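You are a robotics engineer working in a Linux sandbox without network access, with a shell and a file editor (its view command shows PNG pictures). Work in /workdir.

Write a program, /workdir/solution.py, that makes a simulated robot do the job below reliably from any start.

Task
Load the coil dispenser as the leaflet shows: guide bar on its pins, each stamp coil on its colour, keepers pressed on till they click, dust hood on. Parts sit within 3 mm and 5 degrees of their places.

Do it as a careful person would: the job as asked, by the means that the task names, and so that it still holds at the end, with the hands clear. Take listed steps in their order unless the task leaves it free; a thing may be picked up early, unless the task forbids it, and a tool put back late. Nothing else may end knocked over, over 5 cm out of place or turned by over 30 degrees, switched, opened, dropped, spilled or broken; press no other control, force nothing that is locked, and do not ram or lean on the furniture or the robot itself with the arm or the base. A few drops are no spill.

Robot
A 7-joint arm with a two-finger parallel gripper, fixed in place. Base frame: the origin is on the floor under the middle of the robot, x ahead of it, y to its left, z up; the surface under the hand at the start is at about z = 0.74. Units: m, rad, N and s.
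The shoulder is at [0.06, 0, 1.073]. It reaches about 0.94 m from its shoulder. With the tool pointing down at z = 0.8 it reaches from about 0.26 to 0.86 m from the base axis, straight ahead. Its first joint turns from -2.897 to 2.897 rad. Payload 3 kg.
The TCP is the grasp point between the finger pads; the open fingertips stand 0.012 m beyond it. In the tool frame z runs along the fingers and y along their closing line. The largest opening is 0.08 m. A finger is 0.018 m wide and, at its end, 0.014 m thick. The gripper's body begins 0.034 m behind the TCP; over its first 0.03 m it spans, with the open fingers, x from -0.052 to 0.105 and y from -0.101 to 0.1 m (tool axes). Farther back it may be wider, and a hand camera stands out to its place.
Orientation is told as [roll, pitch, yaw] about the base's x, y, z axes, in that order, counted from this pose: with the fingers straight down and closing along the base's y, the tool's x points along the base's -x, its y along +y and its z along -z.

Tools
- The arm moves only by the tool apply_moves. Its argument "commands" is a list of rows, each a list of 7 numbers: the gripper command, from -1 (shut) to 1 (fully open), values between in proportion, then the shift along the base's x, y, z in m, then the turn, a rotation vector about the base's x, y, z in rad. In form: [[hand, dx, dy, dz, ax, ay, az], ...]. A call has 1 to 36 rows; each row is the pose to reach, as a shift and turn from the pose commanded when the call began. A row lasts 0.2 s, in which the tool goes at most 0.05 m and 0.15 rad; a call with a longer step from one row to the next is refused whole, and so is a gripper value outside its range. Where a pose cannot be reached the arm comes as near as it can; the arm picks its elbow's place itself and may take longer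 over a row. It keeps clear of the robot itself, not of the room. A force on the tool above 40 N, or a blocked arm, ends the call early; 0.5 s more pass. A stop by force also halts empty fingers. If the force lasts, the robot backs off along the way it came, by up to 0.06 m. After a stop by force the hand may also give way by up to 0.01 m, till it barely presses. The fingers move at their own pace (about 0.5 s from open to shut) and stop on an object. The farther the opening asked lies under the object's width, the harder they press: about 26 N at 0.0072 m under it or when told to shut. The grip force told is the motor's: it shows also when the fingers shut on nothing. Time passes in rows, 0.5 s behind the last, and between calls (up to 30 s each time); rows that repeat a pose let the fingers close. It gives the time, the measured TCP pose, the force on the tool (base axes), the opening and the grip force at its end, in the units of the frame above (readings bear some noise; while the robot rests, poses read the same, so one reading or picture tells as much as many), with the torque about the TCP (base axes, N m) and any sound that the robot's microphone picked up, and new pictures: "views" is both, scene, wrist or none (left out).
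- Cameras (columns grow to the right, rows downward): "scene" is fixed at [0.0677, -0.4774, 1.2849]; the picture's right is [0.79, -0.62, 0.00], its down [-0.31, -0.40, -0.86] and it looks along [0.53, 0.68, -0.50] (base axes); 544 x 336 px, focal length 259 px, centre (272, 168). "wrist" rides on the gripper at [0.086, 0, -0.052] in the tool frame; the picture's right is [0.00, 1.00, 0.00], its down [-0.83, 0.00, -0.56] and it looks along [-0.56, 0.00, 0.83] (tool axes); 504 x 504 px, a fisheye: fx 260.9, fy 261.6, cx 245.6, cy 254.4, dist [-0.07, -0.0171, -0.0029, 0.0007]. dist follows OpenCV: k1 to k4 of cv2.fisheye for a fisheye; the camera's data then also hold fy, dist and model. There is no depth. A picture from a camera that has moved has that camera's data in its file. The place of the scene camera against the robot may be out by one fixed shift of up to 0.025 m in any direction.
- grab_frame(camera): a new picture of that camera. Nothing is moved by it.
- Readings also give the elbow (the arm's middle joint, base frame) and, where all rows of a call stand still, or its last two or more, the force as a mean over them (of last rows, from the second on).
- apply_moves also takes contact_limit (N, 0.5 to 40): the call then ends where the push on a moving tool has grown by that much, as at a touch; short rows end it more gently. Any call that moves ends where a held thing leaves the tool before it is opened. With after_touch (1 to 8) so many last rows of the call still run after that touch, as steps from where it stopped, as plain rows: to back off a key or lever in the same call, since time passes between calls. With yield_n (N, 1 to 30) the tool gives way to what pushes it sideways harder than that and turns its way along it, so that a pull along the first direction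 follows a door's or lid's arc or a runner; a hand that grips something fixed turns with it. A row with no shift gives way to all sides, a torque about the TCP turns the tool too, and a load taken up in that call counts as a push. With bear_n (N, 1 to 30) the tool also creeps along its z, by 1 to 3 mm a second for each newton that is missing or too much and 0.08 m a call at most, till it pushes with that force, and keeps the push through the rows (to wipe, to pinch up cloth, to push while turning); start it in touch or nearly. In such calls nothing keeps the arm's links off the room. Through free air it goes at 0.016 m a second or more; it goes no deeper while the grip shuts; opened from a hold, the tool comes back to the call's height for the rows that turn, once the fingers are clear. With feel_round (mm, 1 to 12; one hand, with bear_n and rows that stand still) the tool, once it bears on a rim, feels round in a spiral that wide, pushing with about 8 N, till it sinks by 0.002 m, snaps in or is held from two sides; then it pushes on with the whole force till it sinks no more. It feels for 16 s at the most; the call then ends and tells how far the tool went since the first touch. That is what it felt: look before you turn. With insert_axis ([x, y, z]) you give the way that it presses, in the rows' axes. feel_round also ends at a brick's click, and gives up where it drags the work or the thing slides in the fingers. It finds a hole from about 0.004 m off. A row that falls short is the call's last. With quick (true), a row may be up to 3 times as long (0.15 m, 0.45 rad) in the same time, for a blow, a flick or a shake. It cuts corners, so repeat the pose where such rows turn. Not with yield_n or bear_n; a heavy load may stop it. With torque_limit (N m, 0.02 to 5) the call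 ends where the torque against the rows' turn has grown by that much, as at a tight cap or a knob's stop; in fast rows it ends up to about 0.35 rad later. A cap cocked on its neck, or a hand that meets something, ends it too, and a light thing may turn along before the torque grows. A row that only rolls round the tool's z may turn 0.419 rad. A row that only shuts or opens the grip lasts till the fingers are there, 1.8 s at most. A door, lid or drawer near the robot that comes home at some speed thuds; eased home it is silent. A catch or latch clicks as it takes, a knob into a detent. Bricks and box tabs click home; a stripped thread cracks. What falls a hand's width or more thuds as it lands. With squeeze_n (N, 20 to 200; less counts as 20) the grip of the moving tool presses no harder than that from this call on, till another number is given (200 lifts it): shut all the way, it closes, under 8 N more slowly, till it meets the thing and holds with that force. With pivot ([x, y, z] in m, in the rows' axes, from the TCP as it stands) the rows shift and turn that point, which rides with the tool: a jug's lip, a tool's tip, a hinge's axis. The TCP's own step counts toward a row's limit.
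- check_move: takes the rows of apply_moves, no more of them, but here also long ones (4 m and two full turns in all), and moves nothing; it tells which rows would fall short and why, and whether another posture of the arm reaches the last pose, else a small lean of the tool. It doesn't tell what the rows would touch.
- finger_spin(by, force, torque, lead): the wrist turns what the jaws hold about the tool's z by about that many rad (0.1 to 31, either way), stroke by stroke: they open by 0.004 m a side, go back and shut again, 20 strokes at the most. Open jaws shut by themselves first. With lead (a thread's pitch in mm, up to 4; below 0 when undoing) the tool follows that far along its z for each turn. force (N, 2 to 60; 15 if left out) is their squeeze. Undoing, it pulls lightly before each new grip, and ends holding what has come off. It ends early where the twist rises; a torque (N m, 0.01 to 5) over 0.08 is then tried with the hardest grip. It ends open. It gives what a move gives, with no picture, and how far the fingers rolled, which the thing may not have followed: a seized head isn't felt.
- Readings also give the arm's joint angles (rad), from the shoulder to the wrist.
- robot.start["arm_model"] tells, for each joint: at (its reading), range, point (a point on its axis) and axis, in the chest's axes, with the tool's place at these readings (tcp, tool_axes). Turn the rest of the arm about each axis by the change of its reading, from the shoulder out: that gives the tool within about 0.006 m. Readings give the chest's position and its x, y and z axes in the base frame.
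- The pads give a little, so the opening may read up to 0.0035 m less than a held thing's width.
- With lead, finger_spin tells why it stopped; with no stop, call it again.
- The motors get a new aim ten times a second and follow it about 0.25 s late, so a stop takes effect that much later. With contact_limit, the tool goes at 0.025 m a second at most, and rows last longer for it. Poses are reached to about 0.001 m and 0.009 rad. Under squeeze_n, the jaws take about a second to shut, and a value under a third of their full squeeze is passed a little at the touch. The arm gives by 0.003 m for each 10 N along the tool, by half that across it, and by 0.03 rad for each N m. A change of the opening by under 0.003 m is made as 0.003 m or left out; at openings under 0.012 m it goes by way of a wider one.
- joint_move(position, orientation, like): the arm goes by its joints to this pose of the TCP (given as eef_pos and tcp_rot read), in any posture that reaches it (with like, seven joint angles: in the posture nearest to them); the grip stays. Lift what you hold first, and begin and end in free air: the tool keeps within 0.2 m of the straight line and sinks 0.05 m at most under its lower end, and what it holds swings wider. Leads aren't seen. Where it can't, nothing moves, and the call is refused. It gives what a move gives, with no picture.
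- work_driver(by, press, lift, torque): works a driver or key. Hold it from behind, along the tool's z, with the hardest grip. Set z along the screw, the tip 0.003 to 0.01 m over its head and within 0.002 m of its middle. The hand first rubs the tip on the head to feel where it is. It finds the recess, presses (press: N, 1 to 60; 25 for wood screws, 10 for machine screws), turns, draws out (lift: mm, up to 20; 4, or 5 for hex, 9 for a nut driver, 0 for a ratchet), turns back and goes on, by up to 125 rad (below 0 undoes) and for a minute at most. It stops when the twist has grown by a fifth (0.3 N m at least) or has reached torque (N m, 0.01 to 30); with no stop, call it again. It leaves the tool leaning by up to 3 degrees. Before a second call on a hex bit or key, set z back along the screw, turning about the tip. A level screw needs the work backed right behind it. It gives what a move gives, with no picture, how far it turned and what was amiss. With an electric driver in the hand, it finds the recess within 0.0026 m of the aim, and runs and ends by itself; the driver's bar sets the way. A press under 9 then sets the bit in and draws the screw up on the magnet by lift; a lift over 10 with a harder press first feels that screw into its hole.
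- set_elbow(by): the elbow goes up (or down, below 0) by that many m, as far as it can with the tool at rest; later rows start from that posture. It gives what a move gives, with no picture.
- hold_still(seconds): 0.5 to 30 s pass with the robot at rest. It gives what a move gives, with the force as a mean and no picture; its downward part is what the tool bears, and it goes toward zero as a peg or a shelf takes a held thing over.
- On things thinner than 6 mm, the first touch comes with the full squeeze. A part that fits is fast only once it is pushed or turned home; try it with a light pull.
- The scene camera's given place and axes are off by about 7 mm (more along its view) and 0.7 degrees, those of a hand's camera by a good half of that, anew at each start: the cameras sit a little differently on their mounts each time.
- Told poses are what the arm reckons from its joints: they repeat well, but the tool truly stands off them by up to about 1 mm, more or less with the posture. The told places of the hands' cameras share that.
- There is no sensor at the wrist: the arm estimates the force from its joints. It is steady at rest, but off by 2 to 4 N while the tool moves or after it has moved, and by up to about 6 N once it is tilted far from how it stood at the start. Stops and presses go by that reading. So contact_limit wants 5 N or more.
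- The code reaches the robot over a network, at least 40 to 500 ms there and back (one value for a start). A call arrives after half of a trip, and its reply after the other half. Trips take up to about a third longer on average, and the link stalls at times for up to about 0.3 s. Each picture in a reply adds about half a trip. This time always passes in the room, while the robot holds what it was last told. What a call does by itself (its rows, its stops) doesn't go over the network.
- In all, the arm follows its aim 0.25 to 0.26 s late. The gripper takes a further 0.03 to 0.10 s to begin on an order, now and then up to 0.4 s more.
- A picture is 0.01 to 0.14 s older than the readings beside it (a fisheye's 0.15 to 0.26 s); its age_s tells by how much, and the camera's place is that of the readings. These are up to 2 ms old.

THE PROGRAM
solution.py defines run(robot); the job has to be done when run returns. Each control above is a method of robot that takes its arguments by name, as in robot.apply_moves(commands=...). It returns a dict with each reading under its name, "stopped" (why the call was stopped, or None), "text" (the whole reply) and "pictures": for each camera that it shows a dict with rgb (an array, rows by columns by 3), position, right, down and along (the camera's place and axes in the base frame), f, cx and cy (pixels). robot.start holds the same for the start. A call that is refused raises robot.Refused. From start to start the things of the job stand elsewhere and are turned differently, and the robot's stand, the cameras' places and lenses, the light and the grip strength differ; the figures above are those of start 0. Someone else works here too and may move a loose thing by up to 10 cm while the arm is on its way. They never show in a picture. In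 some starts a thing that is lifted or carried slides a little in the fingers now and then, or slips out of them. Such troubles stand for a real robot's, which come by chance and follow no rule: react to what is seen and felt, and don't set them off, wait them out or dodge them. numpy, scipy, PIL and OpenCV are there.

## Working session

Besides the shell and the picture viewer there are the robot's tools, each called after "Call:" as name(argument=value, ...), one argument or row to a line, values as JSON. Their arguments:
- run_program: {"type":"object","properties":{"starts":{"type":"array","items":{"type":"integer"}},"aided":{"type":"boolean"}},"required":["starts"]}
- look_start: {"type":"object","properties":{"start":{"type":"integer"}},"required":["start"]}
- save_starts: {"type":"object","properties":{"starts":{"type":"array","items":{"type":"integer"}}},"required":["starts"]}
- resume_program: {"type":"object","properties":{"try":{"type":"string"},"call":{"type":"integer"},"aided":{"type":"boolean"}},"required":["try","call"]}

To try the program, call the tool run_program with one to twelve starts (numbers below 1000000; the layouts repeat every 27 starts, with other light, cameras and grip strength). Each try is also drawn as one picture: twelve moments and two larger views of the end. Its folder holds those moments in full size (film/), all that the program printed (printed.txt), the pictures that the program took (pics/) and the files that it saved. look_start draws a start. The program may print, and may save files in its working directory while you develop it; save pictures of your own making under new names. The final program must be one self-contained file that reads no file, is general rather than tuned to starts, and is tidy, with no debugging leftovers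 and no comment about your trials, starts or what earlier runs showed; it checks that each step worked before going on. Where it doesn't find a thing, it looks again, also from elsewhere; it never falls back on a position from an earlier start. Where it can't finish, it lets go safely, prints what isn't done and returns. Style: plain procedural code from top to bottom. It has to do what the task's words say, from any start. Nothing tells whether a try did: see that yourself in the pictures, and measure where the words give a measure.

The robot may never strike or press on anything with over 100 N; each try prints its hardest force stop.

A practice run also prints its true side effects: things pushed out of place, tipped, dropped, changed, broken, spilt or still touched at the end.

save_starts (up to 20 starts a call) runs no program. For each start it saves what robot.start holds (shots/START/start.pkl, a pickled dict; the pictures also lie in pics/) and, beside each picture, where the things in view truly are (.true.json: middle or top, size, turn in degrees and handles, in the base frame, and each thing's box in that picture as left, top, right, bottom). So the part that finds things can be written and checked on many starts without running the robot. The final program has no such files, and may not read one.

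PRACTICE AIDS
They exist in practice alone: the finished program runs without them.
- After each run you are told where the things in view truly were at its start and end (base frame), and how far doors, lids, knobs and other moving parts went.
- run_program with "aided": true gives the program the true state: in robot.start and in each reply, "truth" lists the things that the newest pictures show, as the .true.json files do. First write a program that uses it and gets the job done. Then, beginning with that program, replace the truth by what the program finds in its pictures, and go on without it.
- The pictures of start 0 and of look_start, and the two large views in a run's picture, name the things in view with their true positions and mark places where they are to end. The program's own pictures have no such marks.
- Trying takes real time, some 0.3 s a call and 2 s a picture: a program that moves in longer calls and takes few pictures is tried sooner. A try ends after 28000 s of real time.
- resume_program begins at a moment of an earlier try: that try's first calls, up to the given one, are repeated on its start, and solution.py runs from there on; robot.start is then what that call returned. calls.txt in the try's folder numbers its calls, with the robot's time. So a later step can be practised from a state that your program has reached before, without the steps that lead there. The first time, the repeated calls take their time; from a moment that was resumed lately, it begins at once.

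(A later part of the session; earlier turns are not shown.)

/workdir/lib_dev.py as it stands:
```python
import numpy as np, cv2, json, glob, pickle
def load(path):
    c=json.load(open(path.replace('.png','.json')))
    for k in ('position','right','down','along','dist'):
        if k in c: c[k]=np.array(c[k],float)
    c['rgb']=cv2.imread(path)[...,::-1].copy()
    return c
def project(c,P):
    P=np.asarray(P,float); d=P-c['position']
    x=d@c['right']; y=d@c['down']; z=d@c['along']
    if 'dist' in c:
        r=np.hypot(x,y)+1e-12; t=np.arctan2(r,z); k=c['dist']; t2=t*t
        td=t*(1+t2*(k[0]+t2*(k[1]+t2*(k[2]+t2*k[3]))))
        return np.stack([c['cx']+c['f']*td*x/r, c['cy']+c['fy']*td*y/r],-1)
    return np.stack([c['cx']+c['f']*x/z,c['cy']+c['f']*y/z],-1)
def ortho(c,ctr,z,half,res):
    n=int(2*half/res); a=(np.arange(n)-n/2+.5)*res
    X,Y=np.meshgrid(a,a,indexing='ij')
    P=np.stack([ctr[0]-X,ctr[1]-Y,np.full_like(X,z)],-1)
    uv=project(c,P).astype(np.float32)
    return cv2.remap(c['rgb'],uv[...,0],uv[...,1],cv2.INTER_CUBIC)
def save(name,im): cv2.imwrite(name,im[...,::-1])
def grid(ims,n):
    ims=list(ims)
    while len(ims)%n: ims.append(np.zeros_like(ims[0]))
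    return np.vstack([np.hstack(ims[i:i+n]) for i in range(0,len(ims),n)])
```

```bash
cd /workdir; head -37 runs/005_start17/printed.txt | cut -c1-100; ls runs/005_start17; python3 -c "
import pickle
for s in (17,25):
  L=pickle.load(open(f'runs/005_start{s}/log.pkl','rb'))
  seen=set()
  for r in L:
    for t in r['truth']:
        if 'leaf' in t['name'] and t['name'] not in seen: print(t); seen.add(t['name'])
import numpy as np
from scipy.spatial.transform import Rotation as Rot
np.set_printoptions(precision=5,suppress=True,linewidth=200)
A=[]
for s in (17,25):
  for d in pickle.load(open(f'runs/005_start{s}/log.pkl','rb')):
    c=d['pictures']['wrist']
    R=Rot.from_euler('xyz',d['tcp_rot']).as_matrix()@np.diag([-1,1,-1.])
    A.append(np.r_[R.T@(c['position']-d['eef_pos']),R.T@c['right'],R.T@c['along']])
print(np.mean(A,0),np.std(A,0))
"
```

```text
[0.576 0.127 0.85 ] err mm [-0.  0.  0.] mrad [-2. -3. -4.] None [-0.6, -0.4, 1.7] [0.176, 0.321, 0.
[0.576 0.127 0.85 ] err mm [-0.1  0.   0. ] mrad [-2. -3. -4.] None [-0.5, -0.3, 1.6] [0.176, 0.321,
[0.576 0.127 0.85 ] err mm [-0.  0.  0.] mrad [-2. -3. -4.] None [-0.4, -0.4, 1.7] [0.176, 0.321, 0.
[0.576 0.127 0.85 ] err mm [-0.  0.  0.] mrad [-2. -3. -4.] None [-0.5, -0.3, 1.7] [0.176, 0.321, 0.
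[0.5763 0.127  0.85  ] err mm [-0.4  0.   0. ] mrad [-2. -3. -4.] None [-0.4, -0.3, 1.8] [0.176, 0.3
[0.5766 0.127  0.85  ] err mm [0.2 0.  0. ] mrad [-2. -3. -4.] None [-0.6, -0.2, 1.9] [0.176, 0.323,
[0.5769 0.127  0.85  ] err mm [-0.1  0.   0.1] mrad [-2. -3. -4.] None [-0.6, -0.1, 2.0] [0.176, 0.3
[0.5772 0.127  0.85  ] err mm [-0.4  0.   0. ] mrad [-2. -3. -4.] None [-0.6, -0.2, 2.0] [0.176, 0.3
[0.5775 0.127  0.85  ] err mm [-0.7  0.   0. ] mrad [-2. -3. -4.] None [-0.6, -0.1, 1.9] [0.176, 0.3
[0.5778 0.127  0.85  ] err mm [0.2 0.3 0.2] mrad [-2. -3. -4.] None [-0.1, -0.3, 1.9] [0.176, 0.326,
[0.5781 0.127  0.85  ] err mm [-0.1  0.3  0.3] mrad [-2. -3. -4.] None [-0.1, -0.3, 2.0] [0.176, 0.3
[0.5784 0.127  0.85  ] err mm [-0.4  0.3  0.3] mrad [-2. -3. -4.] None [-0.1, -0.3, 1.8] [0.176, 0.3
[0.5784 0.1273 0.85  ] err mm [-0.4  0.   0.3] mrad [-2. -3. -4.] None [0.0, -0.2, 1.8] [0.176, 0.32
[0.5784 0.1276 0.85  ] err mm [-0.4 -0.3  0.2] mrad [-2. -3. -4.] None [0.0, -0.3, 1.8] [0.176, 0.32
[0.5784 0.1279 0.85  ] err mm [ 0.5 -0.4  0.3] mrad [-2. -3. -4.] None [-0.3, -0.2, 1.8] [0.176, 0.3
[0.5784 0.1282 0.85  ] err mm [ 0.5 -0.8  0.3] mrad [-2. -3. -4.] None [-0.2, -0.2, 1.7] [0.176, 0.3
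[0.5784 0.1285 0.85  ] err mm [0.3 0.1 0.2] mrad [-2. -3. -4.] None [-0.1, 0.0, 1.8] [0.178, 0.328, 
[0.5784 0.1288 0.85  ] err mm [ 0.4 -0.2  0.2] mrad [-2. -3. -4.] None [-0.1, -0.2, 1.7] [0.178, 0.3
[0.5784 0.1291 0.85  ] err mm [ 0.4 -0.6  0.2] mrad [-2. -3. -4.] None [0.0, -0.1, 1.7] [0.178, 0.32
[0.5784 0.1294 0.85  ] err mm [0.  0.3 0.1] mrad [-2. -3. -4.] None [-0.3, -0.2, 1.8] [0.18, 0.328, 
[0.5784 0.1294 0.85  ] err mm [0.  0.2 0.1] mrad [-2. -3. -6.] None [-0.1, -0.1, 1.7] [0.18, 0.328, 
[0.5784 0.1294 0.85  ] err mm [0.  0.2 0.1] mrad [-2. -3.  1.] None [0.0, -0.2, 1.9] [0.178, 0.328, 
[0.5784 0.1294 0.85  ] err mm [0.  0.2 0.1] mrad [-2. -3. -1.] None [0.0, 0.0, 1.9] [0.178, 0.328, 0
[0.5784 0.1294 0.85  ] err mm [0.  0.2 0.1] mrad [-2. -3. -3.] None [0.0, -0.1, 1.9] [0.178, 0.328, 
[0.5784 0.1294 0.85  ] err mm [0.  0.2 0.1] mrad [-2. -3. -5.] None [0.0, -0.2, 1.9] [0.178, 0.328, 
[0.5784 0.1294 0.85  ] err mm [0.  0.2 0.1] mrad [-2. -4.  2.] None [-0.1, -0.1, 1.7] [0.176, 0.328,
[0.5784 0.1294 0.85  ] err mm [0.  0.3 0.1] mrad [-2. -4. -0.] None [-0.1, 0.0, 1.7] [0.176, 0.328, 
[0.5784 0.1294 0.85  ] err mm [0.  0.3 0.1] mrad [-2. -4. -2.] None [0.0, -0.1, 1.8] [0.176, 0.328, 
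[0.5784 0.1294 0.848 ] err mm [-0.1  0.1  0.2] mrad [-2. -4. -2.] None [-0.1, 0.2, 2.0] [0.176, 0.33
[0.5784 0.1294 0.846 ] err mm [0.  0.1 0.2] mrad [-2. -4. -2.] None [-0.4, 0.1, 1.9] [0.176, 0.337, 
[0.5784 0.1294 0.844 ] err mm [-0.2  0.1  0.1] mrad [-2. -4. -2.] None [-0.3, 0.4, 1.8] [0.178, 0.34
[0.5784 0.1294 0.842 ] err mm [-0.1  0.1  0.2] mrad [ 0. -4. -2.] None [-0.3, 0.5, 1.7] [0.178, 0.34
[0.5784 0.1294 0.84  ] err mm [0.2 0.3 0.3] mrad [ 0. -4. -2.] None [-0.2, 0.5, 1.3] [0.178, 0.351, 
[0.5784 0.1294 0.838 ] err mm [0.  0.3 0.2] mrad [ 0. -4. -2.] None [-0.6, 0.3, 1.0] [0.178, 0.356, 
[0.5784 0.1294 0.836 ] err mm [0.2 0.4 0.3] mrad [ 0. -4. -2.] None [-0.5, 0.2, 1.1] [0.178, 0.361, 
[0.5784 0.1294 0.834 ] err mm [0.1 0.2 0.3] mrad [ 0. -4. -2.] None [-0.6, 0.2, 1.5] [0.178, 0.365, 
[0.5784 0.1294 0.85  ] err mm [-0.3  0.2  0.2] mrad [-2. -2. -0.] None [-0.3, 0.3, 1.5] [0.18, 0.328
calls.txt
film
film.png
log.pkl
pics
printed.txt
solution.py
{'name': 'dispenser leaflet', 'centre': [0.916, -0.002, 0.873], 'size': [0.42, 0.193, 0.265], 'yaw': -89.0, 'tilt': 0, 'foot_top_z': [0.74, 1.005]}
{'name': 'dispenser leaflet', 'centre': [0.934, -0.03, 0.873], 'size': [0.42, 0.193, 0.265], 'yaw': -90.0, 'tilt': 0, 'foot_top_z': [0.74, 1.005]}
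[ 0.08639  0.0001  -0.05192 -0.00098  0.99999  0.00021 -0.56245 -0.00071  0.82684] [0.00029 0.00029 0.00017 0.00075 0.00004 0.00107 0.00097 0.00102 0.00067]
```

```bash
cd /workdir; cat > t1.py <<'EOF'
from lib_dev import *
L=pickle.load(open('runs/005_start17/log.pkl','rb'))
def rect(c,ctr,yaw,z,hx,hy,res):
    a=np.arange(-hx,hx,res); b=np.arange(hy,-hy,-res)
    A,B=np.meshgrid(a,b)
    P=np.stack([ctr[0]+A*np.cos(yaw)-B*np.sin(yaw),ctr[1]+A*np.sin(yaw)+B*np.cos(yaw),np.full_like(A,z)],-1)
    uv=project(c,P).astype(np.float32)
    im=cv2.remap(c['rgb'],uv[...,0],uv[...,1],cv2.INTER_CUBIC)
    im=np.clip(im*1.8,0,255).astype(np.uint8)
    for x in np.arange(-0.1,0.101,0.01):
        u=int(round((x+hx)/res)); cv2.line(im,(u,0),(u,8 if round(x*100)%5 else 20),(255,255,0),1)
    for y in np.arange(-0.05,0.051,0.01):
        v=int(round((hy-y)/res)); cv2.line(im,(0,v),(8 if round(y*100)%5 else 20,v),(255,255,0),1)
    return im
ims=[rect(L[i]['pictures']['wrist'],(0.536,0.127),np.radians(-94),0.756,0.12,0.065,0.0003) for i in (9,10,3,15)]
save('v/a.png',grid(ims,2))
EOF
python3 t1.py
```

```text
(no output)
```

View /workdir/v/a.png

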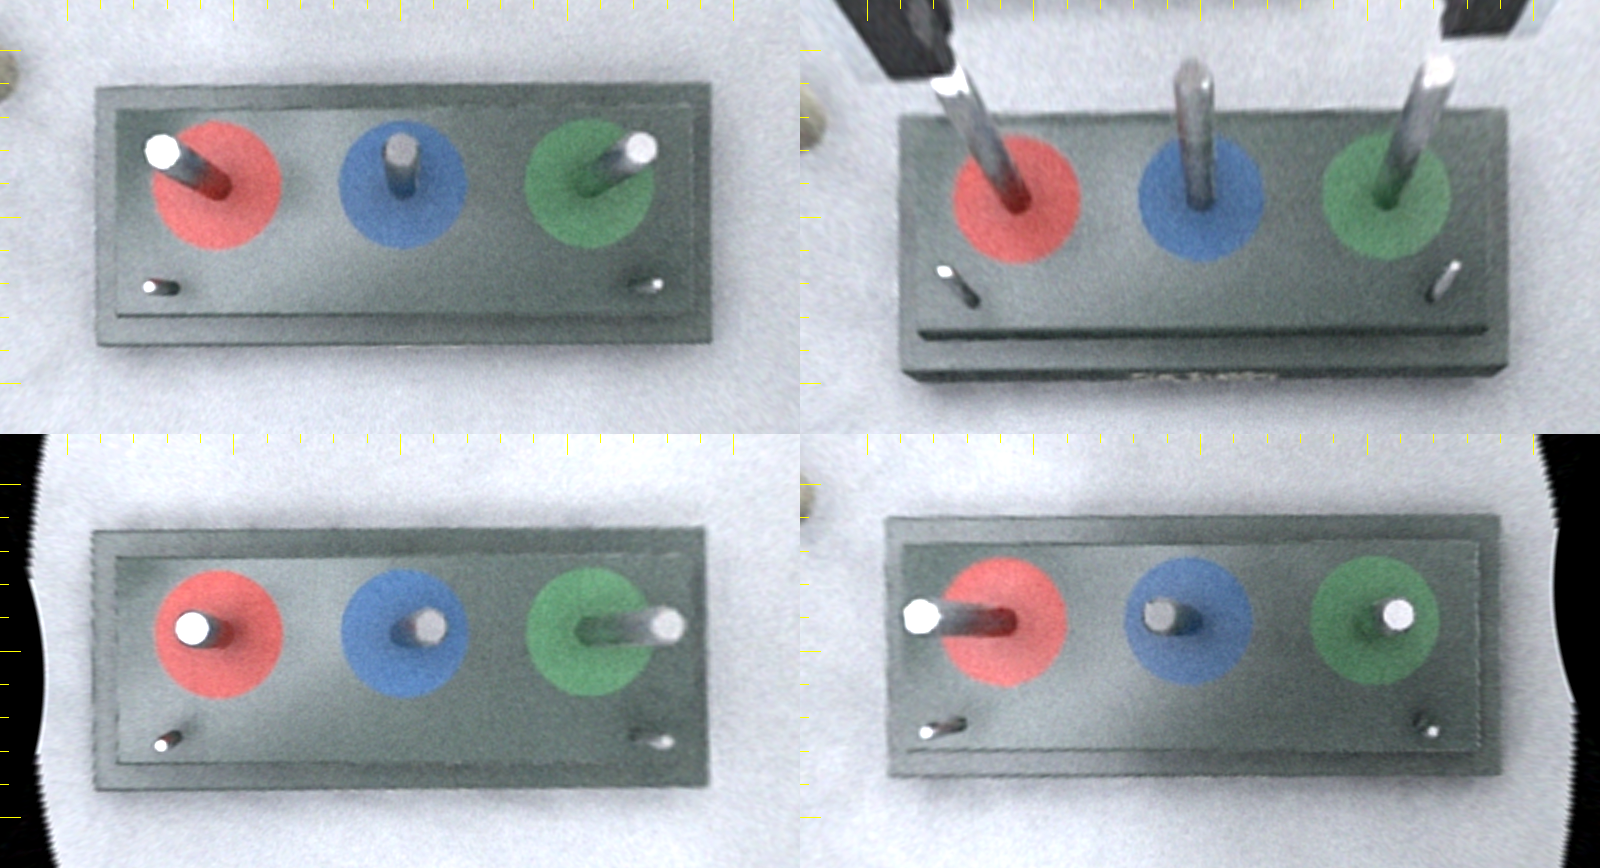

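```bash
cd /workdir; cat > fitdev.py <<'EOF'
import numpy as np, cv2, pickle
from scipy.spatial.transform import Rotation as Rot
from scipy.optimize import least_squares
from lib_dev import save, grid
np.set_printoptions(precision=4,suppress=True,linewidth=200)
A=np.radians(34.23)
MOUNT_R=np.array([[0,1,0],[-np.cos(A),0,-np.sin(A)],[-np.sin(A),0,np.cos(A)]])  # rows: cam axes in tool frame
MOUNT_P=np.array([0.0864,0,-0.0519])
def rz(a): c,s=np.cos(a),np.sin(a); return np.array([[c,-s,0],[s,c,0],[0,0,1]])
def mkview(r,use_eef=False):
    c=r['pictures']['wrist']; v=dict(c)
    R=np.array([c['right'],c['down'],c['along']]); u,_,w=np.linalg.svd(R); R=u@w
    v['Rt']=R.T@MOUNT_R
    v['pt']=c['position']-v['Rt']@MOUNT_P
    if use_eef==1: v['pt']=np.array(r['eef_pos'])
    if use_eef==2: v['pt']=np.array(r['eef_pos']); v['Rt']=Rot.from_euler('xyz',r['tcp_rot']).as_matrix()@np.diag([-1,1,-1.])
    v['im']=cv2.GaussianBlur(c['rgb'].astype(np.float32),(0,0),0.6); v['width']=r['width']
    return v
def cam(v,cal):
    Rc=MOUNT_R@Rot.from_rotvec(cal[3:6]).as_matrix().T
    return v['pt']+v['Rt']@(MOUNT_P+cal[:3]), Rc@v['Rt'].T
def proj(v,cal,P):
    p,R=cam(v,cal); q=(P-p)@R.T
    x,y,z=q[...,0],q[...,1],q[...,2]
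    r=np.hypot(x,y)+1e-12; t=np.arctan2(r,z); k=v['dist']; t2=t*t
    td=t*(1+t2*(k[0]+t2*(k[1]+t2*(k[2]+t2*k[3]))))
    e=cal[6:10] if len(cal)>6 else np.zeros(4)
    return np.stack([v['cx']+e[0]+v['f']*(1+e[2])*td*x/r, v['cy']+e[1]+v['fy']*(1+e[2]+e[3])*td*y/r],-1)
def hits(solids,eye,P):
    """rays from P to eye blocked by a solid?"""
    D=eye-P; out=np.zeros(len(P),bool); e=2e-4
    for s in solids:
        with np.errstate(divide='ignore',invalid='ignore'):
            if s[0]=='box':
                _,cx,cy,z0,z1,hx,hy=s
                lo=(np.array([cx-hx,cy-hy,z0])+e-P)/D; hi=(np.array([cx+hx,cy+hy,z1])-e-P)/D
                t0=np.minimum(lo,hi).max(1); t1=np.maximum(lo,hi).min(1)
            else:
                _,cx,cy,z0,z1,r=s
                o=P[:,:2]-[cx,cy]; a=(D[:,:2]**2).sum(1); b=(o*D[:,:2]).sum(1); c=(o*o).sum(1)-(r-e)**2
                q=np.sqrt(b*b-a*c); lo=(z0+e-P[:,2])/D[:,2]; hi=(z1-e-P[:,2])/D[:,2]
                t0=np.maximum((-b-q)/a,np.minimum(lo,hi)); t1=np.minimum((-b+q)/a,np.maximum(lo,hi))
            out|=(t0<t1)&(t1>0)&(t0<1)
    return out
def ring(cx,cy,z,r,n):
    a=np.arange(n)*2*np.pi/n
    return np.c_[cx+r*np.cos(a),cy+r*np.sin(a),np.full(n,z)],np.c_[-np.sin(a),np.cos(a),0*a]
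def line(a,b,n):
    a=np.array(a,float);b=np.array(b,float); t=(np.arange(n)+.5)/n
    return a+t[:,None]*(b-a),np.tile((b-a)/np.linalg.norm(b-a),(n,1))
def rect(hx,hy,z,nx,ny,cx=0,cy=0):
    c=[(cx-hx,cy-hy,z),(cx+hx,cy-hy,z),(cx+hx,cy+hy,z),(cx-hx,cy+hy,z)]
    L=[line(c[i],c[(i+1)%4],(nx,ny)[i%2]) for i in range(4)]
    return np.vstack([l[0] for l in L]),np.vstack([l[1] for l in L])
def sides(cx,cy,z0,z1,r,eye,n):
    d=eye[:2]-[cx,cy]; a=np.arctan2(d[1],d[0]); b=np.arccos(min(1,r/np.hypot(*d)))
    L=[line((cx+r*np.cos(a+s*b),cy+r*np.sin(a+s*b),(z0,z1)[s<0]),(cx+r*np.cos(a+s*b),cy+r*np.sin(a+s*b),(z1,z0)[s<0]),n) for s in (1,-1)]
    return np.vstack([l[0] for l in L]),np.vstack([l[1] for l in L])
def grip_hidden(v,cal,Pw):
    q=(Pw-v['pt'])@v['Rt']; eye=MOUNT_P+cal[:3]; w=v['width']/2
    S=[('box',0,0,-0.1,-0.030,0.034,0.105)]
    for s in (1,-1): S+=[('box',0,s*(w+0.007),-0.04,0.014,0.011,0.0095),('box',0,s*(w+0.014),-0.04,-0.003,0.013,0.016)]
    return hits(S,eye,q)
def search(v,uv,nrm,rng):
    s=np.arange(-rng-1.5,rng+1.51,0.5); tan=np.c_[-nrm[:,1],nrm[:,0]]; prof=0
    for o in (-1,0,1):
        g=(uv[:,None]+s[None,:,None]*nrm[:,None]+o*tan[:,None]).astype(np.float32)
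        prof=prof+cv2.remap(v['im'],g[...,0],g[...,1],cv2.INTER_CUBIC)/3
    d=prof[:,2:]-prof[:,:-2]; m=np.linalg.norm(d,axis=2); s=s[1:-1]
    pk=(m[:,1:-1]>=m[:,2:])&(m[:,1:-1]>m[:,:-2]); sc=m[:,1:-1]*pk*np.exp(-0.5*(s[1:-1]/rng)**2)
    i=sc.argmax(1)+1; k=np.arange(len(uv)); a,b,c=m[k,i-1],m[k,i],m[k,i+1]
    off=s[i]+0.5*np.clip(0.5*(a-c)/np.minimum(a-2*b+c,-1e-6),-1,1)
    return off,b*(sc.max(1)>0)
def world(pose,P): return P@rz(pose[2]).T+[pose[0],pose[1],0.74]
def bundle(views,model,dims,free,pose,cal,ranges=(8,5,3,2,1.5,1.5),use=None,calprior=None,perview=0,minm=3):
    dims=dict(dims); pose=np.array(pose,float); cal=np.array(cal,float); nc=len(cal); pv=np.zeros((len(views),3))
    if calprior is None: calprior=np.array([.004]*3+[.007]*3+[1,1,.003,.001])[:nc]
    cal0=cal.copy() if calprior[0]<1e-4 else 0*cal
    for rng in ranges:
        obs=[]
        for j,v in enumerate(views):
            eye=(cam(v,cal)[0]-[pose[0],pose[1],0.74]-pv[j])@rz(pose[2])
            E,S=model(dims,eye)
            P=np.vstack([e[1][0] for e in E]);T=np.vstack([e[1][1] for e in E]);K=np.concatenate([[e[0]]*len(e[1][0]) for e in E])
            Pw=world(pose,P)+pv[j]; uv=proj(v,cal,Pw); t=proj(v,cal,world(pose,P+1e-4*T)+pv[j])-uv; t/=np.linalg.norm(t,axis=1)[:,None]; n=np.c_[t[:,1],-t[:,0]]
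            ok=~hits(S,eye,P)&~grip_hidden(v,cal,Pw)&(np.hypot(uv[:,0]-v['cx'],uv[:,1]-v['cy'])<235)
            if use: ok&=use(K,rng)
            off,m=search(v,uv,n,rng); ok&=m>minm
            obs.append((eye,ok,uv+off[:,None]*n,n,np.minimum(m/10,1),K))
        def res(x,raw=False):
            d=dict(dims); d.update(zip(free,x[3+nc:])); out=[]; q=x[3+nc+len(free):].reshape(-1,3) if perview else pv
            for j,(v,(eye,ok,z,n,w,K)) in enumerate(zip(views,obs)):
                P=np.vstack([e[1][0] for e in model(d,eye)[0]])
                r=((proj(v,x[3:3+nc],world(x[:3],P)+q[j])-z)*n).sum(1)
                out.append(r[ok]*(1 if raw else w[ok]))
            if raw: return out
            out=np.concatenate(out); c=0.25*rng; out=np.sign(out)*c*np.sqrt(np.log1p((out/c)**2))
            return np.concatenate([out,(x[3:3+nc]-cal0)/calprior*0.5]+([q.ravel()/perview] if perview else []))
        x=np.r_[pose,cal,[dims[k] for k in free],pv.ravel() if perview else []]
        for it in range(3):
            r=res(x); J=np.array([(res(x+1e-6*e)-r)/1e-6 for e in np.eye(len(x))]).T
            x=x-np.linalg.solve(J.T@J+1e-3*np.eye(len(x)),J.T@r)
        pose,cal=x[:3],x[3:3+nc]; dims.update(zip(free,x[3+nc:]))
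        if perview: pv=x[3+nc+len(free):].reshape(-1,3)
    R=res(x,True); K=np.concatenate([o[5][o[1]] for o in obs]); r=np.concatenate(R)
    print({str(k):(int((K==k).sum()),round(float(np.median(r[K==k])),2),round(float(1.48*np.median(abs(r[K==k]))),2)) for k in np.unique(K)})
    print('pose',pose[:2],np.degrees(pose[2]),'cal',cal*1000); print({k:round(1000*float(dims[k]),2) for k in free})
    if perview: print('per view sd mm',pv.std(0)*1000)
    return dims,pose,cal,pv
def draw(v,cal,model,dims,pose,pv=0,k=3,gain=1.5,size=None):
    eye=(cam(v,cal)[0]-[pose[0],pose[1],0.74])@rz(pose[2]); E,S=model(dims,eye)
    P=np.vstack([e[1][0] for e in E]); ok=~hits(S,eye,P)&~grip_hidden(v,cal,world(pose,P)); uv=proj(v,cal,world(pose,P)+pv)[ok]
    im=np.clip(cv2.resize(v['rgb'],None,fx=k,fy=k,interpolation=cv2.INTER_CUBIC)*gain,0,255).astype(np.uint8)
    for u in uv: cv2.circle(im,tuple(np.round(((u+.5)*k-.5)*16).astype(int)),16,(255,255,0),-1,cv2.LINE_AA,4)
    if size:
        c=(uv.min(0)+uv.max(0))/2*k; im=cv2.getRectSubPix(im,size,tuple(np.round(c)))
    return im
def base_model(d,eye):
    E=[('ledge',rect(d['hx'],d['hy'],d['z1'],30,12)),('foot',rect(d['hx'],d['hy'],0,30,12)),('deck',rect(d['dx'],d['dy'],d['z2'],30,12)),('dfoot',rect(d['dx'],d['dy'],d['z1'],30,12))]
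    S=[('box',0,0,0,d['z1'],d['hx'],d['hy']),('box',0,0,0,d['z2'],d['dx'],d['dy'])]
    for i in (-1,0,1):
        E+=[('disc%d'%i,ring(i*d['sx'],d['sy'],d['zd'],d['rd'],36)),('tip',ring(i*d['sx'],d['sy'],d['z3'],d['rt'],12)),('shaft',sides(i*d['sx'],d['sy'],d['z2'],d['z3']-0.004,d['rs'],eye,8))]
        S+=[('cyl',i*d['sx'],d['sy'],0,d['z3']-0.002,d['rs']+0.0001)]
    for i in (-1,1):
        E+=[('ptip',ring(i*d['px'],d['py'],d['z4'],d['rq'],8)),('pin',sides(i*d['px'],d['py'],d['z2'],d['z4']-0.003,d['rp'],eye,4))]
    return E,S
BD=dict(hx=.095,hy=.040,z1=.008,dx=.088,dy=.032,z2=.014,zd=.014,sx=.056,sy=.009,rd=.0195,z3=.046,rt=.003,rs=.004,px=.07,py=-.021,z4=.028,rq=.0012,rp=.002)
EOF
cat > t2.py <<'EOF'
from fitdev import *
for s,pose in ((17,(0.536,0.127,np.radians(-94))),(25,(0.515,-0.052,np.radians(72)))):
    L=pickle.load(open(f'runs/005_start{s}/log.pkl','rb'))
    V=[mkview(r) for r in L[1:]]
    d,p,c,pv=bundle(V,base_model,BD,['sx','sy','rd','zd'],pose,np.zeros(6),use=lambda K,r:np.char.startswith(K,'disc'),ranges=(12,8,5,3,2))
    d['z2']=d['zd']
    if s==17: save('v/a.png',grid([draw(V[i],c,base_model,d,p,size=(900,500)) for i in (8,9,2,5)],2))
EOF
time python3 t2.py
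```

```text
{'disc-1': (194, 0.03, 1.31), 'disc0': (187, 0.1, 1.2), 'disc1': (181, 0.05, 1.13)}
pose [  -0.9628 -321.4131] 84.235595982165 cal [   0.1578    0.0074    0.012   -28.9954 -142.0497   21.8575]
{'sx': 480.55, 'sy': 75256.62, 'rd': 114.69, 'zd': 79936.71}Traceback (most recent call last):
  File "/workdir/t2.py", line 7, in <module>
    if s==17: save('v/a.png',grid([draw(V[i],c,base_model,d,p,size=(900,500)) for i in (8,9,2,5)],2))
                                   ~~~~^^^^^^^^^^^^^^^^^^^^^^^^^^^^^^^^^^^^^^
  File "/workdir/fitdev.py", line 116, in draw
    c=(uv.min(0)+uv.max(0))/2*k; im=cv2.getRectSubPix(im,size,tuple(np.round(c)))
       ~~~~~~^^^
    return umr_minimum(a, axis, None, out, keepdims, initial, where)
ValueError: zero-size array to reduction operation minimum which has no identity

real	0m16.227s
user	0m11.531s
sys	0m4.630s
```

View /workdir/v/a.png

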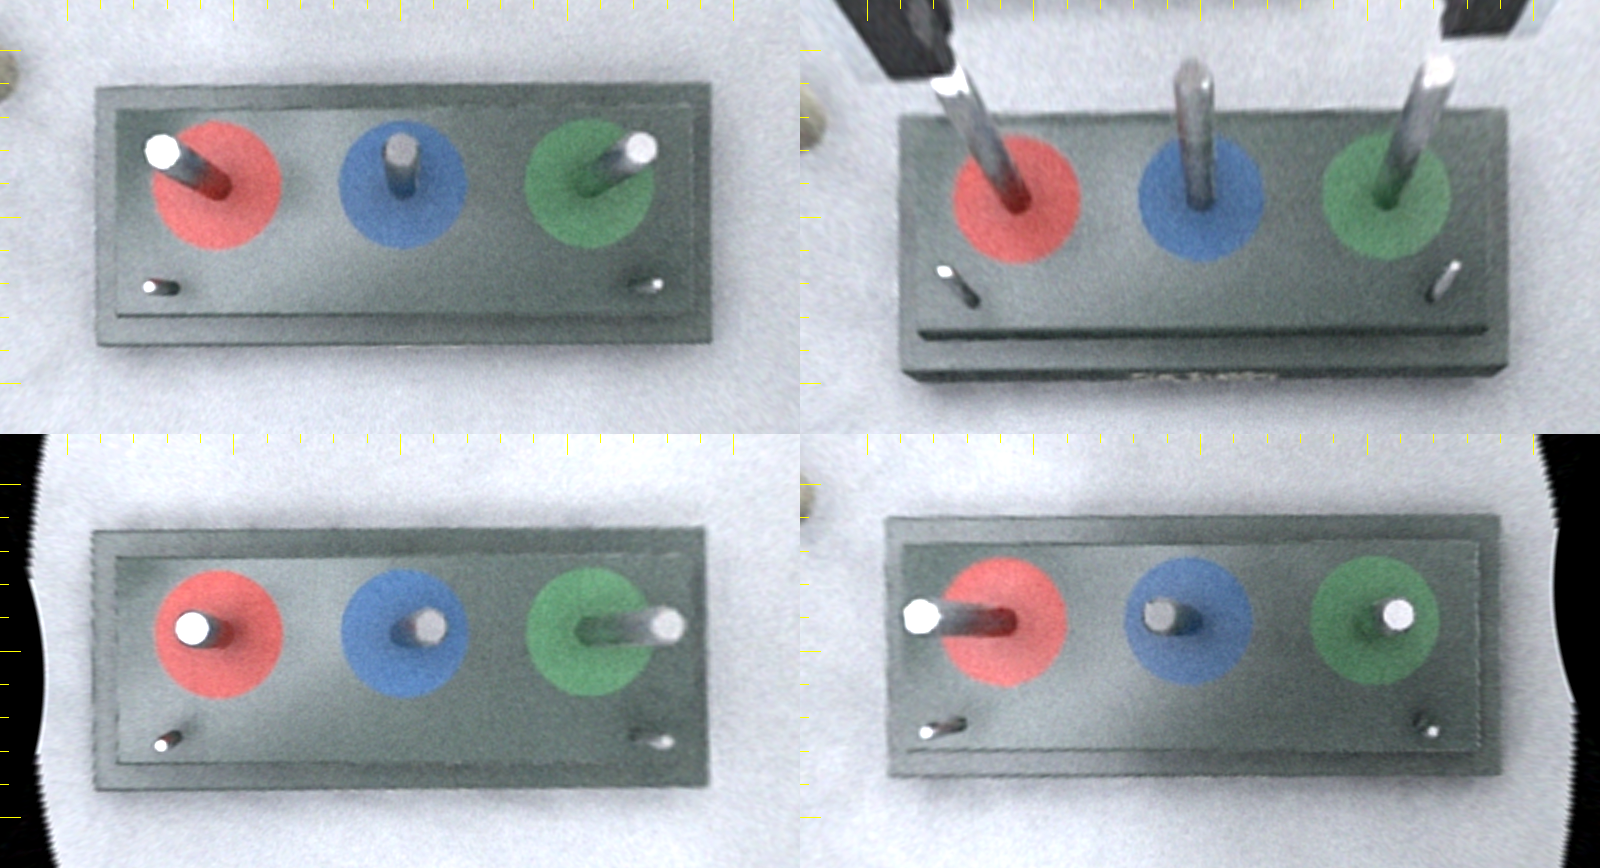

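```bash
cd /workdir; python3 - <<'EOF'
s=open('fitdev.py').read()
s=s.replace("out=np.concatenate(out); c=0.25*rng; out=np.sign(out)*c*np.sqrt(np.log1p((out/c)**2))","out=np.concatenate(out)")
s=s.replace("""            x=x-np.linalg.solve(J.T@J+1e-3*np.eye(len(x)),J.T@r)""","""            W=np.ones(len(r)); n=sum(o[1].sum() for o in obs); dx=0*x
            for k in range(4):
                W[:n]=1/(1+((r+J@dx)[:n]/(0.3*rng))**2)
                dx=-np.linalg.solve(J.T@(W[:,None]*J)+1e3*np.eye(len(x)),J.T@(W*r))
            x=x+dx""").replace("for it in range(3):","for it in range(1):")
open('fitdev.py','w').write(s)
EOF
sed -i "s/\['sx','sy','rd','zd'\]/['sx','rd','zd']/; s/(12,8,5,3,2)/(12,12,8,5,3,2,2)/" t2.py; export OMP_NUM_THREADS=1; time python3 t2.py
```

```text
{'disc-1': (687, 0.02, 0.47), 'disc0': (704, -0.05, 0.45), 'disc1': (693, 0.04, 0.49)}
pose [0.5347 0.1281] -93.9087471699825 cal [  4.3896   0.0103  -6.8947 -12.8351  -5.8316   2.7764]
{'sx': 58.08, 'rd': 19.99, 'zd': 17.24}
{'disc-1': (698, 0.04, 0.3), 'disc0': (702, -0.02, 0.3), 'disc1': (685, -0.03, 0.4)}
pose [ 0.5158 -0.0518] 72.30235586876611 cal [ 2.4781  1.5987  1.9274 -1.4533 -2.5235 -2.5183]
{'sx': 57.98, 'rd': 20.02, 'zd': 17.68}
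real	0m14.461s
user	0m12.326s
sys	0m2.175s
```

```bash
cd /workdir; cat > t2.py <<'EOF'
from fitdev import *
BD.update(sx=.058,rd=.02,zd=.0175,z2=.0175)
for s,pose,cal in ((17,(0.5347,0.1281,np.radians(-93.9)),[4.3896,0.0103,-6.8947,-12.8351,-5.8316,2.7764]),(25,(0.5158,-0.0518,np.radians(72.3)),[2.4781,1.5987,1.9274,-1.4533,-2.5235,-2.5183])):
    L=pickle.load(open(f'runs/005_start{s}/log.pkl','rb'))
    cal=np.array(cal)/1000
    for ue,c0,pw in ((0,cal,0),(1,cal,0),(2,cal,0),(0,np.r_[cal,0,0,0,0],0),(0,np.r_[cal,0,0,0,0],0.001)):
        V=[mkview(r,ue) for r in L[1:]]
        print('---',s,ue,len(c0),pw)
        d,p,c,pv=bundle(V,base_model,BD,['sx','rd','zd'],pose,c0,use=lambda K,r:np.char.startswith(K,'disc'),ranges=(3,2,2),perview=pw)
    print(pv.T*1000)
EOF
export OMP_NUM_THREADS=1; time python3 t2.py
```

```text
--- 17 0 6 0
{}
pose [0.5347 0.1281] -93.90418911019813 cal [ 0.0158 -0.0002 -0.0248 -0.3525 -0.1549  0.0706]
{'sx': 58.05, 'rd': 19.98, 'zd': 17.24}
--- 17 1 6 0
{'disc-1': (688, 0.01, 0.5), 'disc0': (704, -0.05, 0.5), 'disc1': (694, 0.04, 0.53)}
pose [0.5344 0.1279] -93.82643133758752 cal [  4.2075   0.0452  -6.8562 -11.8406  -5.2857   1.5475]
{'sx': 58.0, 'rd': 19.96, 'zd': 17.41}
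--- 17 2 6 0
{'disc-1': (686, 0.03, 0.49), 'disc0': (704, -0.04, 0.51), 'disc1': (695, 0.03, 0.53)}
pose [0.5344 0.1281] -93.80012003490536 cal [  4.1104   0.0482  -6.9189 -12.4304  -4.5829   2.0747]
{'sx': 57.99, 'rd': 19.96, 'zd': 17.44}
--- 17 0 10 0
{}
pose [0.5347 0.1281] -93.90182991969293 cal [ 0.2612  0.0006 -0.4194 -2.1003 -0.9081  0.4482  0.0211 -0.3001  0.0275 -0.0036]
{'sx': 58.05, 'rd': 19.98, 'zd': 17.29}
--- 17 0 10 0.001
{}
pose [0.5347 0.128 ] -93.78971058037477 cal [ 0.0144  0.0037 -0.0242 -0.172  -0.1206  0.0476  0.4644  0.0147  0.0003 -0.    ]
{'sx': 57.94, 'rd': 19.92, 'zd': 17.28}
per view sd mm [0. 0. 0.]
[[-0. -0. -0.  0.  0.  0. -0. -0.  0. -0. -0.  0. -0.  0.  0. -0.  0. -0. -0.  0.]
 [ 0.  0.  0.  0. -0.  0.  0. -0.  0.  0. -0.  0.  0. -0.  0.  0. -0.  0. -0. -0.]
 [ 0. -0. -0.  0.  0.  0. -0.  0.  0. -0. -0.  0. -0. -0. -0. -0. -0.  0.  0. -0.]]
--- 25 0 6 0
{'disc-1': (698, 0.04, 0.3), 'disc0': (702, -0.02, 0.3), 'disc1': (685, -0.03, 0.4)}
pose [ 0.5158 -0.0518] 72.3010605172553 cal [ 2.4752  1.5935  1.9239 -1.4822 -2.5083 -2.5157]
{'sx': 57.98, 'rd': 20.02, 'zd': 17.68}
--- 25 1 6 0
{'disc-1': (696, 0.03, 0.21), 'disc0': (703, -0.03, 0.29), 'disc1': (686, -0.01, 0.34)}
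pose [ 0.516  -0.0519] 72.27637420099852 cal [ 2.4248  1.3055  1.1857 -3.0469 -1.107  -2.6207]
{'sx': 58.01, 'rd': 20.03, 'zd': 18.19}
--- 25 2 6 0
{'disc-1': (696, 0.02, 0.26), 'disc0': (703, -0.01, 0.32), 'disc1': (689, -0.02, 0.4)}
pose [ 0.5159 -0.0519] 72.27314505030155 cal [ 2.4236  1.3958  1.2046 -3.0268 -1.0183 -1.8275]
{'sx': 58.01, 'rd': 20.03, 'zd': 18.19}
--- 25 0 10 0
{'disc-1': (698, 0.05, 0.3), 'disc0': (702, -0.02, 0.32), 'disc1': (686, -0.02, 0.39)}
pose [ 0.5158 -0.0518] 72.30510630919346 cal [ 2.3339  1.5913  1.9946 -1.4857 -2.3493 -2.5525  1.5037  1.4036 -0.5674 -0.6919]
{'sx': 57.96, 'rd': 20.01, 'zd': 17.77}
--- 25 0 10 0.001
{'disc-1': (697, 0.03, 0.18), 'disc0': (703, -0.01, 0.24), 'disc1': (685, -0.04, 0.26)}
pose [ 0.5158 -0.0518] 72.26912836123438 cal [ 2.3347  1.5625  1.7626 -1.8768 -1.9458 -2.2581  1.655   1.0327 -0.625  -0.2581]
{'sx': 58.02, 'rd': 20.04, 'zd': 17.81}
per view sd mm [0.2104 0.104  0.158 ]
[[-0.0439  0.2761 -0.1222 -0.434   0.1865  0.0361  0.154   0.0411 -0.3758  0.1193 -0.1479 -0.0891  0.133   0.2429 -0.0501 -0.1393 -0.1294 -0.2011  0.4353  0.1087]
 [-0.1099  0.0585 -0.0097 -0.0015 -0.2553  0.0554  0.1502  0.0395 -0.0869  0.012   0.1511 -0.0008  0.0577 -0.0558  0.0619  0.157  -0.0935 -0.0538 -0.1569  0.0808]
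 [ 0.1788 -0.0832 -0.0756 -0.0454  0.235   0.1196  0.101  -0.0267  0.2039  0.3035 -0.1645 -0.3537 -0.1293  0.0702 -0.0323 -0.0786  0.0247 -0.2374 -0.017   0.007 ]]
real	0m37.899s
user	0m36.330s
sys	0m1.552s
```

```bash
cd /workdir; sed -i 's/+1e3\*np.eye(len(x))/+1e-4*np.diag(np.diag(J.T@J))+1e-3*np.eye(len(x))/' fitdev.py; sed -i "s/ring(i\*d\['sx'\],d\['sy'\],d\['zd'\]/ring(i*d['sx'],d['sy'],d['z2']/" fitdev.py
cat > t2.py <<'EOF'
from fitdev import *
BD.update(sx=.058,rd=.02,z2=.0175,hx=.101,hy=.043,z1=.01,dx=.091,dy=.033,sy=.01,z3=.052,px=.074,py=-.022,z4=.034)
for s,pose,cal in ((17,(0.5347,0.1281,np.radians(-93.9)),[4.3896,0.0103,-6.8947,-12.8351,-5.8316,2.7764]),(25,(0.5158,-0.0518,np.radians(72.3)),[2.4781,1.5987,1.9274,-1.4533,-2.5235,-2.5183])):
    L=pickle.load(open(f'runs/005_start{s}/log.pkl','rb'))
    cal=np.array(cal)/1000
    for ue in (0,1):
        V=[mkview(r,ue) for r in L[1:]]
        print('---',s,ue)
        d,p,c,pv=bundle(V,base_model,BD,['sx','rd','z2'],pose,np.r_[cal,0,0,0,0],use=lambda K,r:np.char.startswith(K,'disc'),ranges=(5,3,2,2),perview=0.001)
    d,p,c,pv=bundle(V,base_model,d,[k for k in BD if k!='zd'],p,c,ranges=(5,4,3,3,2,2,1.5),perview=0.001)
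    if s==25: save('v/a.png',grid([draw(V[i],c,base_model,d,p,pv[i],k=2.6,size=(800,500),gain=1.8) for i in (8,9,2,6)],2))
EOF
export OMP_NUM_THREADS=1; time python3 t2.py
```

```text
--- 17 0
{'disc-1': (680, 0.01, 0.19), 'disc0': (701, -0.04, 0.27), 'disc1': (685, 0.06, 0.3)}
pose [0.5337 0.1281] -93.79557708352336 cal [  3.9887   1.0359  -6.7234  -7.4779  -4.3228   1.1835 342.6227 -59.1006   0.2323  -0.802 ]
{'sx': 57.95, 'rd': 19.93, 'z2': 17.29}
per view sd mm [0.2077 0.4718 0.1782]
--- 17 1
{'disc-1': (680, -0.01, 0.19), 'disc0': (701, -0.05, 0.28), 'disc1': (686, 0.06, 0.29)}
pose [0.5334 0.1279] -93.744853085123 cal [   3.8528    0.8872   -6.5384   -7.2954   -4.0095    0.3463  314.6763 -107.0803    0.2627   -0.755 ]
{'sx': 57.86, 'rd': 19.89, 'z2': 17.36}
per view sd mm [0.2218 0.4929 0.22  ]
{'deck': (1563, 0.01, 0.77), 'dfoot': (349, 0.02, 0.72), 'disc-1': (676, 0.0, 0.21), 'disc0': (698, -0.03, 0.28), 'disc1': (678, 0.06, 0.36), 'foot': (234, -0.13, 0.46), 'ledge': (1588, 0.02, 0.27), 'pin': (313, -0.07, 0.9), 'ptip': (313, 0.01, 0.27), 'shaft': (950, -0.04, 0.46), 'tip': (706, 0.0, 0.31)}
pose [0.5355 0.1277] -93.77575209341697 cal [   3.5265    0.934    -3.2083   -7.5531   -2.1422    0.4808  480.1951 -231.0781   -0.4741   -0.1601]
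{'hx': 101.2, 'hy': 43.07, 'z1': 5.52, 'dx': 90.72, 'dy': 31.89, 'z2': 13.13, 'sx': 58.1, 'sy': 7.99, 'rd': 19.98, 'z3': 47.2, 'rt': 3.7, 'rs': 4.7, 'px': 72.18, 'py': -24.1, 'z4': 26.97, 'rq': 1.34, 'rp': 2.09}
per view sd mm [0.4267 0.6609 0.3988]
--- 25 0
{'disc-1': (686, 0.03, 0.18), 'disc0': (703, -0.01, 0.24), 'disc1': (675, -0.04, 0.26)}
pose [ 0.5168 -0.0521] 72.25659061759863 cal [  2.3592   1.6124   1.8362  -3.1668  -3.2222  -2.7366 419.3197 283.0604  -0.5159  -0.0776]
{'sx': 58.01, 'rd': 20.03, 'z2': 17.75}
per view sd mm [0.2124 0.1049 0.1527]
--- 25 1
{'disc-1': (686, 0.03, 0.17), 'disc0': (703, -0.02, 0.24), 'disc1': (678, -0.04, 0.27)}
pose [ 0.5169 -0.0522] 72.25957463620682 cal [  2.463    1.5659   1.4461  -3.2092  -2.9083  -2.8237 411.7867 282.1152  -0.525   -0.1123]
{'sx': 58.05, 'rd': 20.05, 'z2': 18.01}
per view sd mm [0.1076 0.1397 0.1322]
{'deck': (1533, -0.03, 0.89), 'dfoot': (333, -0.15, 1.31), 'disc-1': (675, 0.03, 0.19), 'disc0': (702, -0.02, 0.26), 'disc1': (668, -0.03, 0.28), 'foot': (243, 0.04, 0.28), 'ledge': (1597, -0.0, 0.26), 'pin': (315, 0.05, 1.01), 'ptip': (314, -0.01, 0.59), 'shaft': (945, -0.02, 0.45), 'tip': (708, 0.01, 0.27)}
pose [ 0.5151 -0.0516] 72.2876685971123 cal [   2.2076    1.6317    4.0145   -2.5862    0.6026   -2.9713  440.1463 -223.1203    0.5839   -1.108 ]
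{'hx': 101.26, 'hy': 43.05, 'z1': 7.29, 'dx': 90.7, 'dy': 32.43, 'z2': 14.65, 'sx': 58.24, 'sy': 8.06, 'rd': 20.11, 'z3': 48.75, 'rt': 3.68, 'rs': 4.72, 'px': 73.42, 'py': -24.37, 'z4': 29.27, 'rq': -0.0, 'rp': 1.57}
per view sd mm [0.3482 0.3608 0.1995]
real	1m37.308s
user	1m36.246s
sys	0m0.:00s
```

View /workdir/v/a.png

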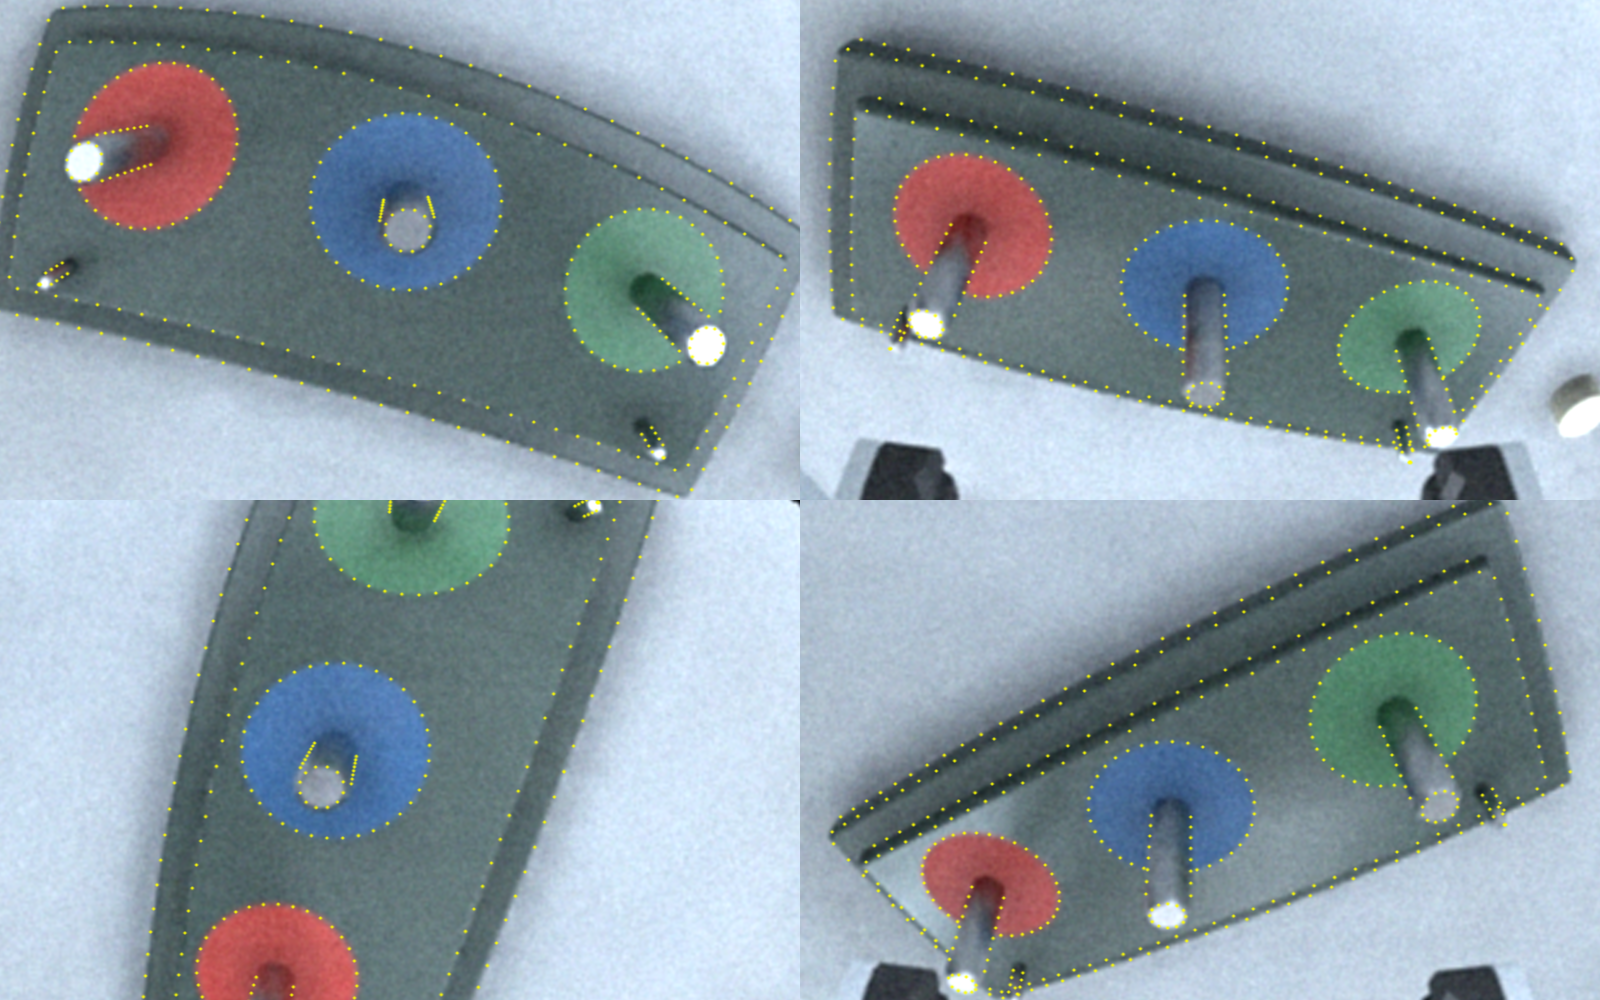

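```bash
cd /workdir
cat > t3.py <<'EOF'
from lib_dev import *
ims=[]
for s in range(27):
    d=pickle.load(open(f'shots/{s}/start.pkl','rb'))
    T=json.load(open(f'shots/{s}/pics/000_wrist.true.json'))['things']
    hood=[t for t in T if 'hood' in t['name']][0]; base=[t for t in T if 'base' in t['name']][0]
    ang=np.radians(45 if base['centre'][1]>0.3 else -45 if base['centre'][1]<-0.3 else 0)
    res=0.0025; a=np.arange(1.1,0.35,-res); b=np.arange(0.62,-0.45,-res)
    A,B=np.meshgrid(a,b,indexing='ij'); c,sn=np.cos(ang),np.sin(ang)
    P=np.stack([A*c-B*sn,A*sn+B*c,np.full_like(A,0.74)],-1)
    cam=d['pictures']['wrist']; uv=project(cam,P).astype(np.float32)
    im=cv2.remap(cam['rgb'],uv[...,0],uv[...,1],cv2.INTER_LINEAR)
    im=np.clip(im*(150/np.median(im[im>20])),0,255).astype(np.uint8)
    def px(x,y): u,v=x*c+y*sn,-x*sn+y*c; return int((0.62-v)/res),int((1.1-u)/res)
    cv2.circle(im,px(0.06,0),int(0.786/res),(255,0,0),1)
    for t in T:
        box=cv2.boxPoints(((t['centre'][0]*1000,t['centre'][1]*1000),(t['size'][0]*1000,t['size'][1]*1000),t['yaw']))/1000
        cv2.polylines(im,[np.array([px(*q) for q in box])],True,(255,255,0),1)
    cv2.putText(im,str(s),(5,290),0,0.8,(255,255,0),2)
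    ims.append(im)
save('v/a.png',grid(ims[:16],4)); save('v/b.png',grid(ims[16:],4))
EOF
python3 t3.py
```

```text
(no output)
```

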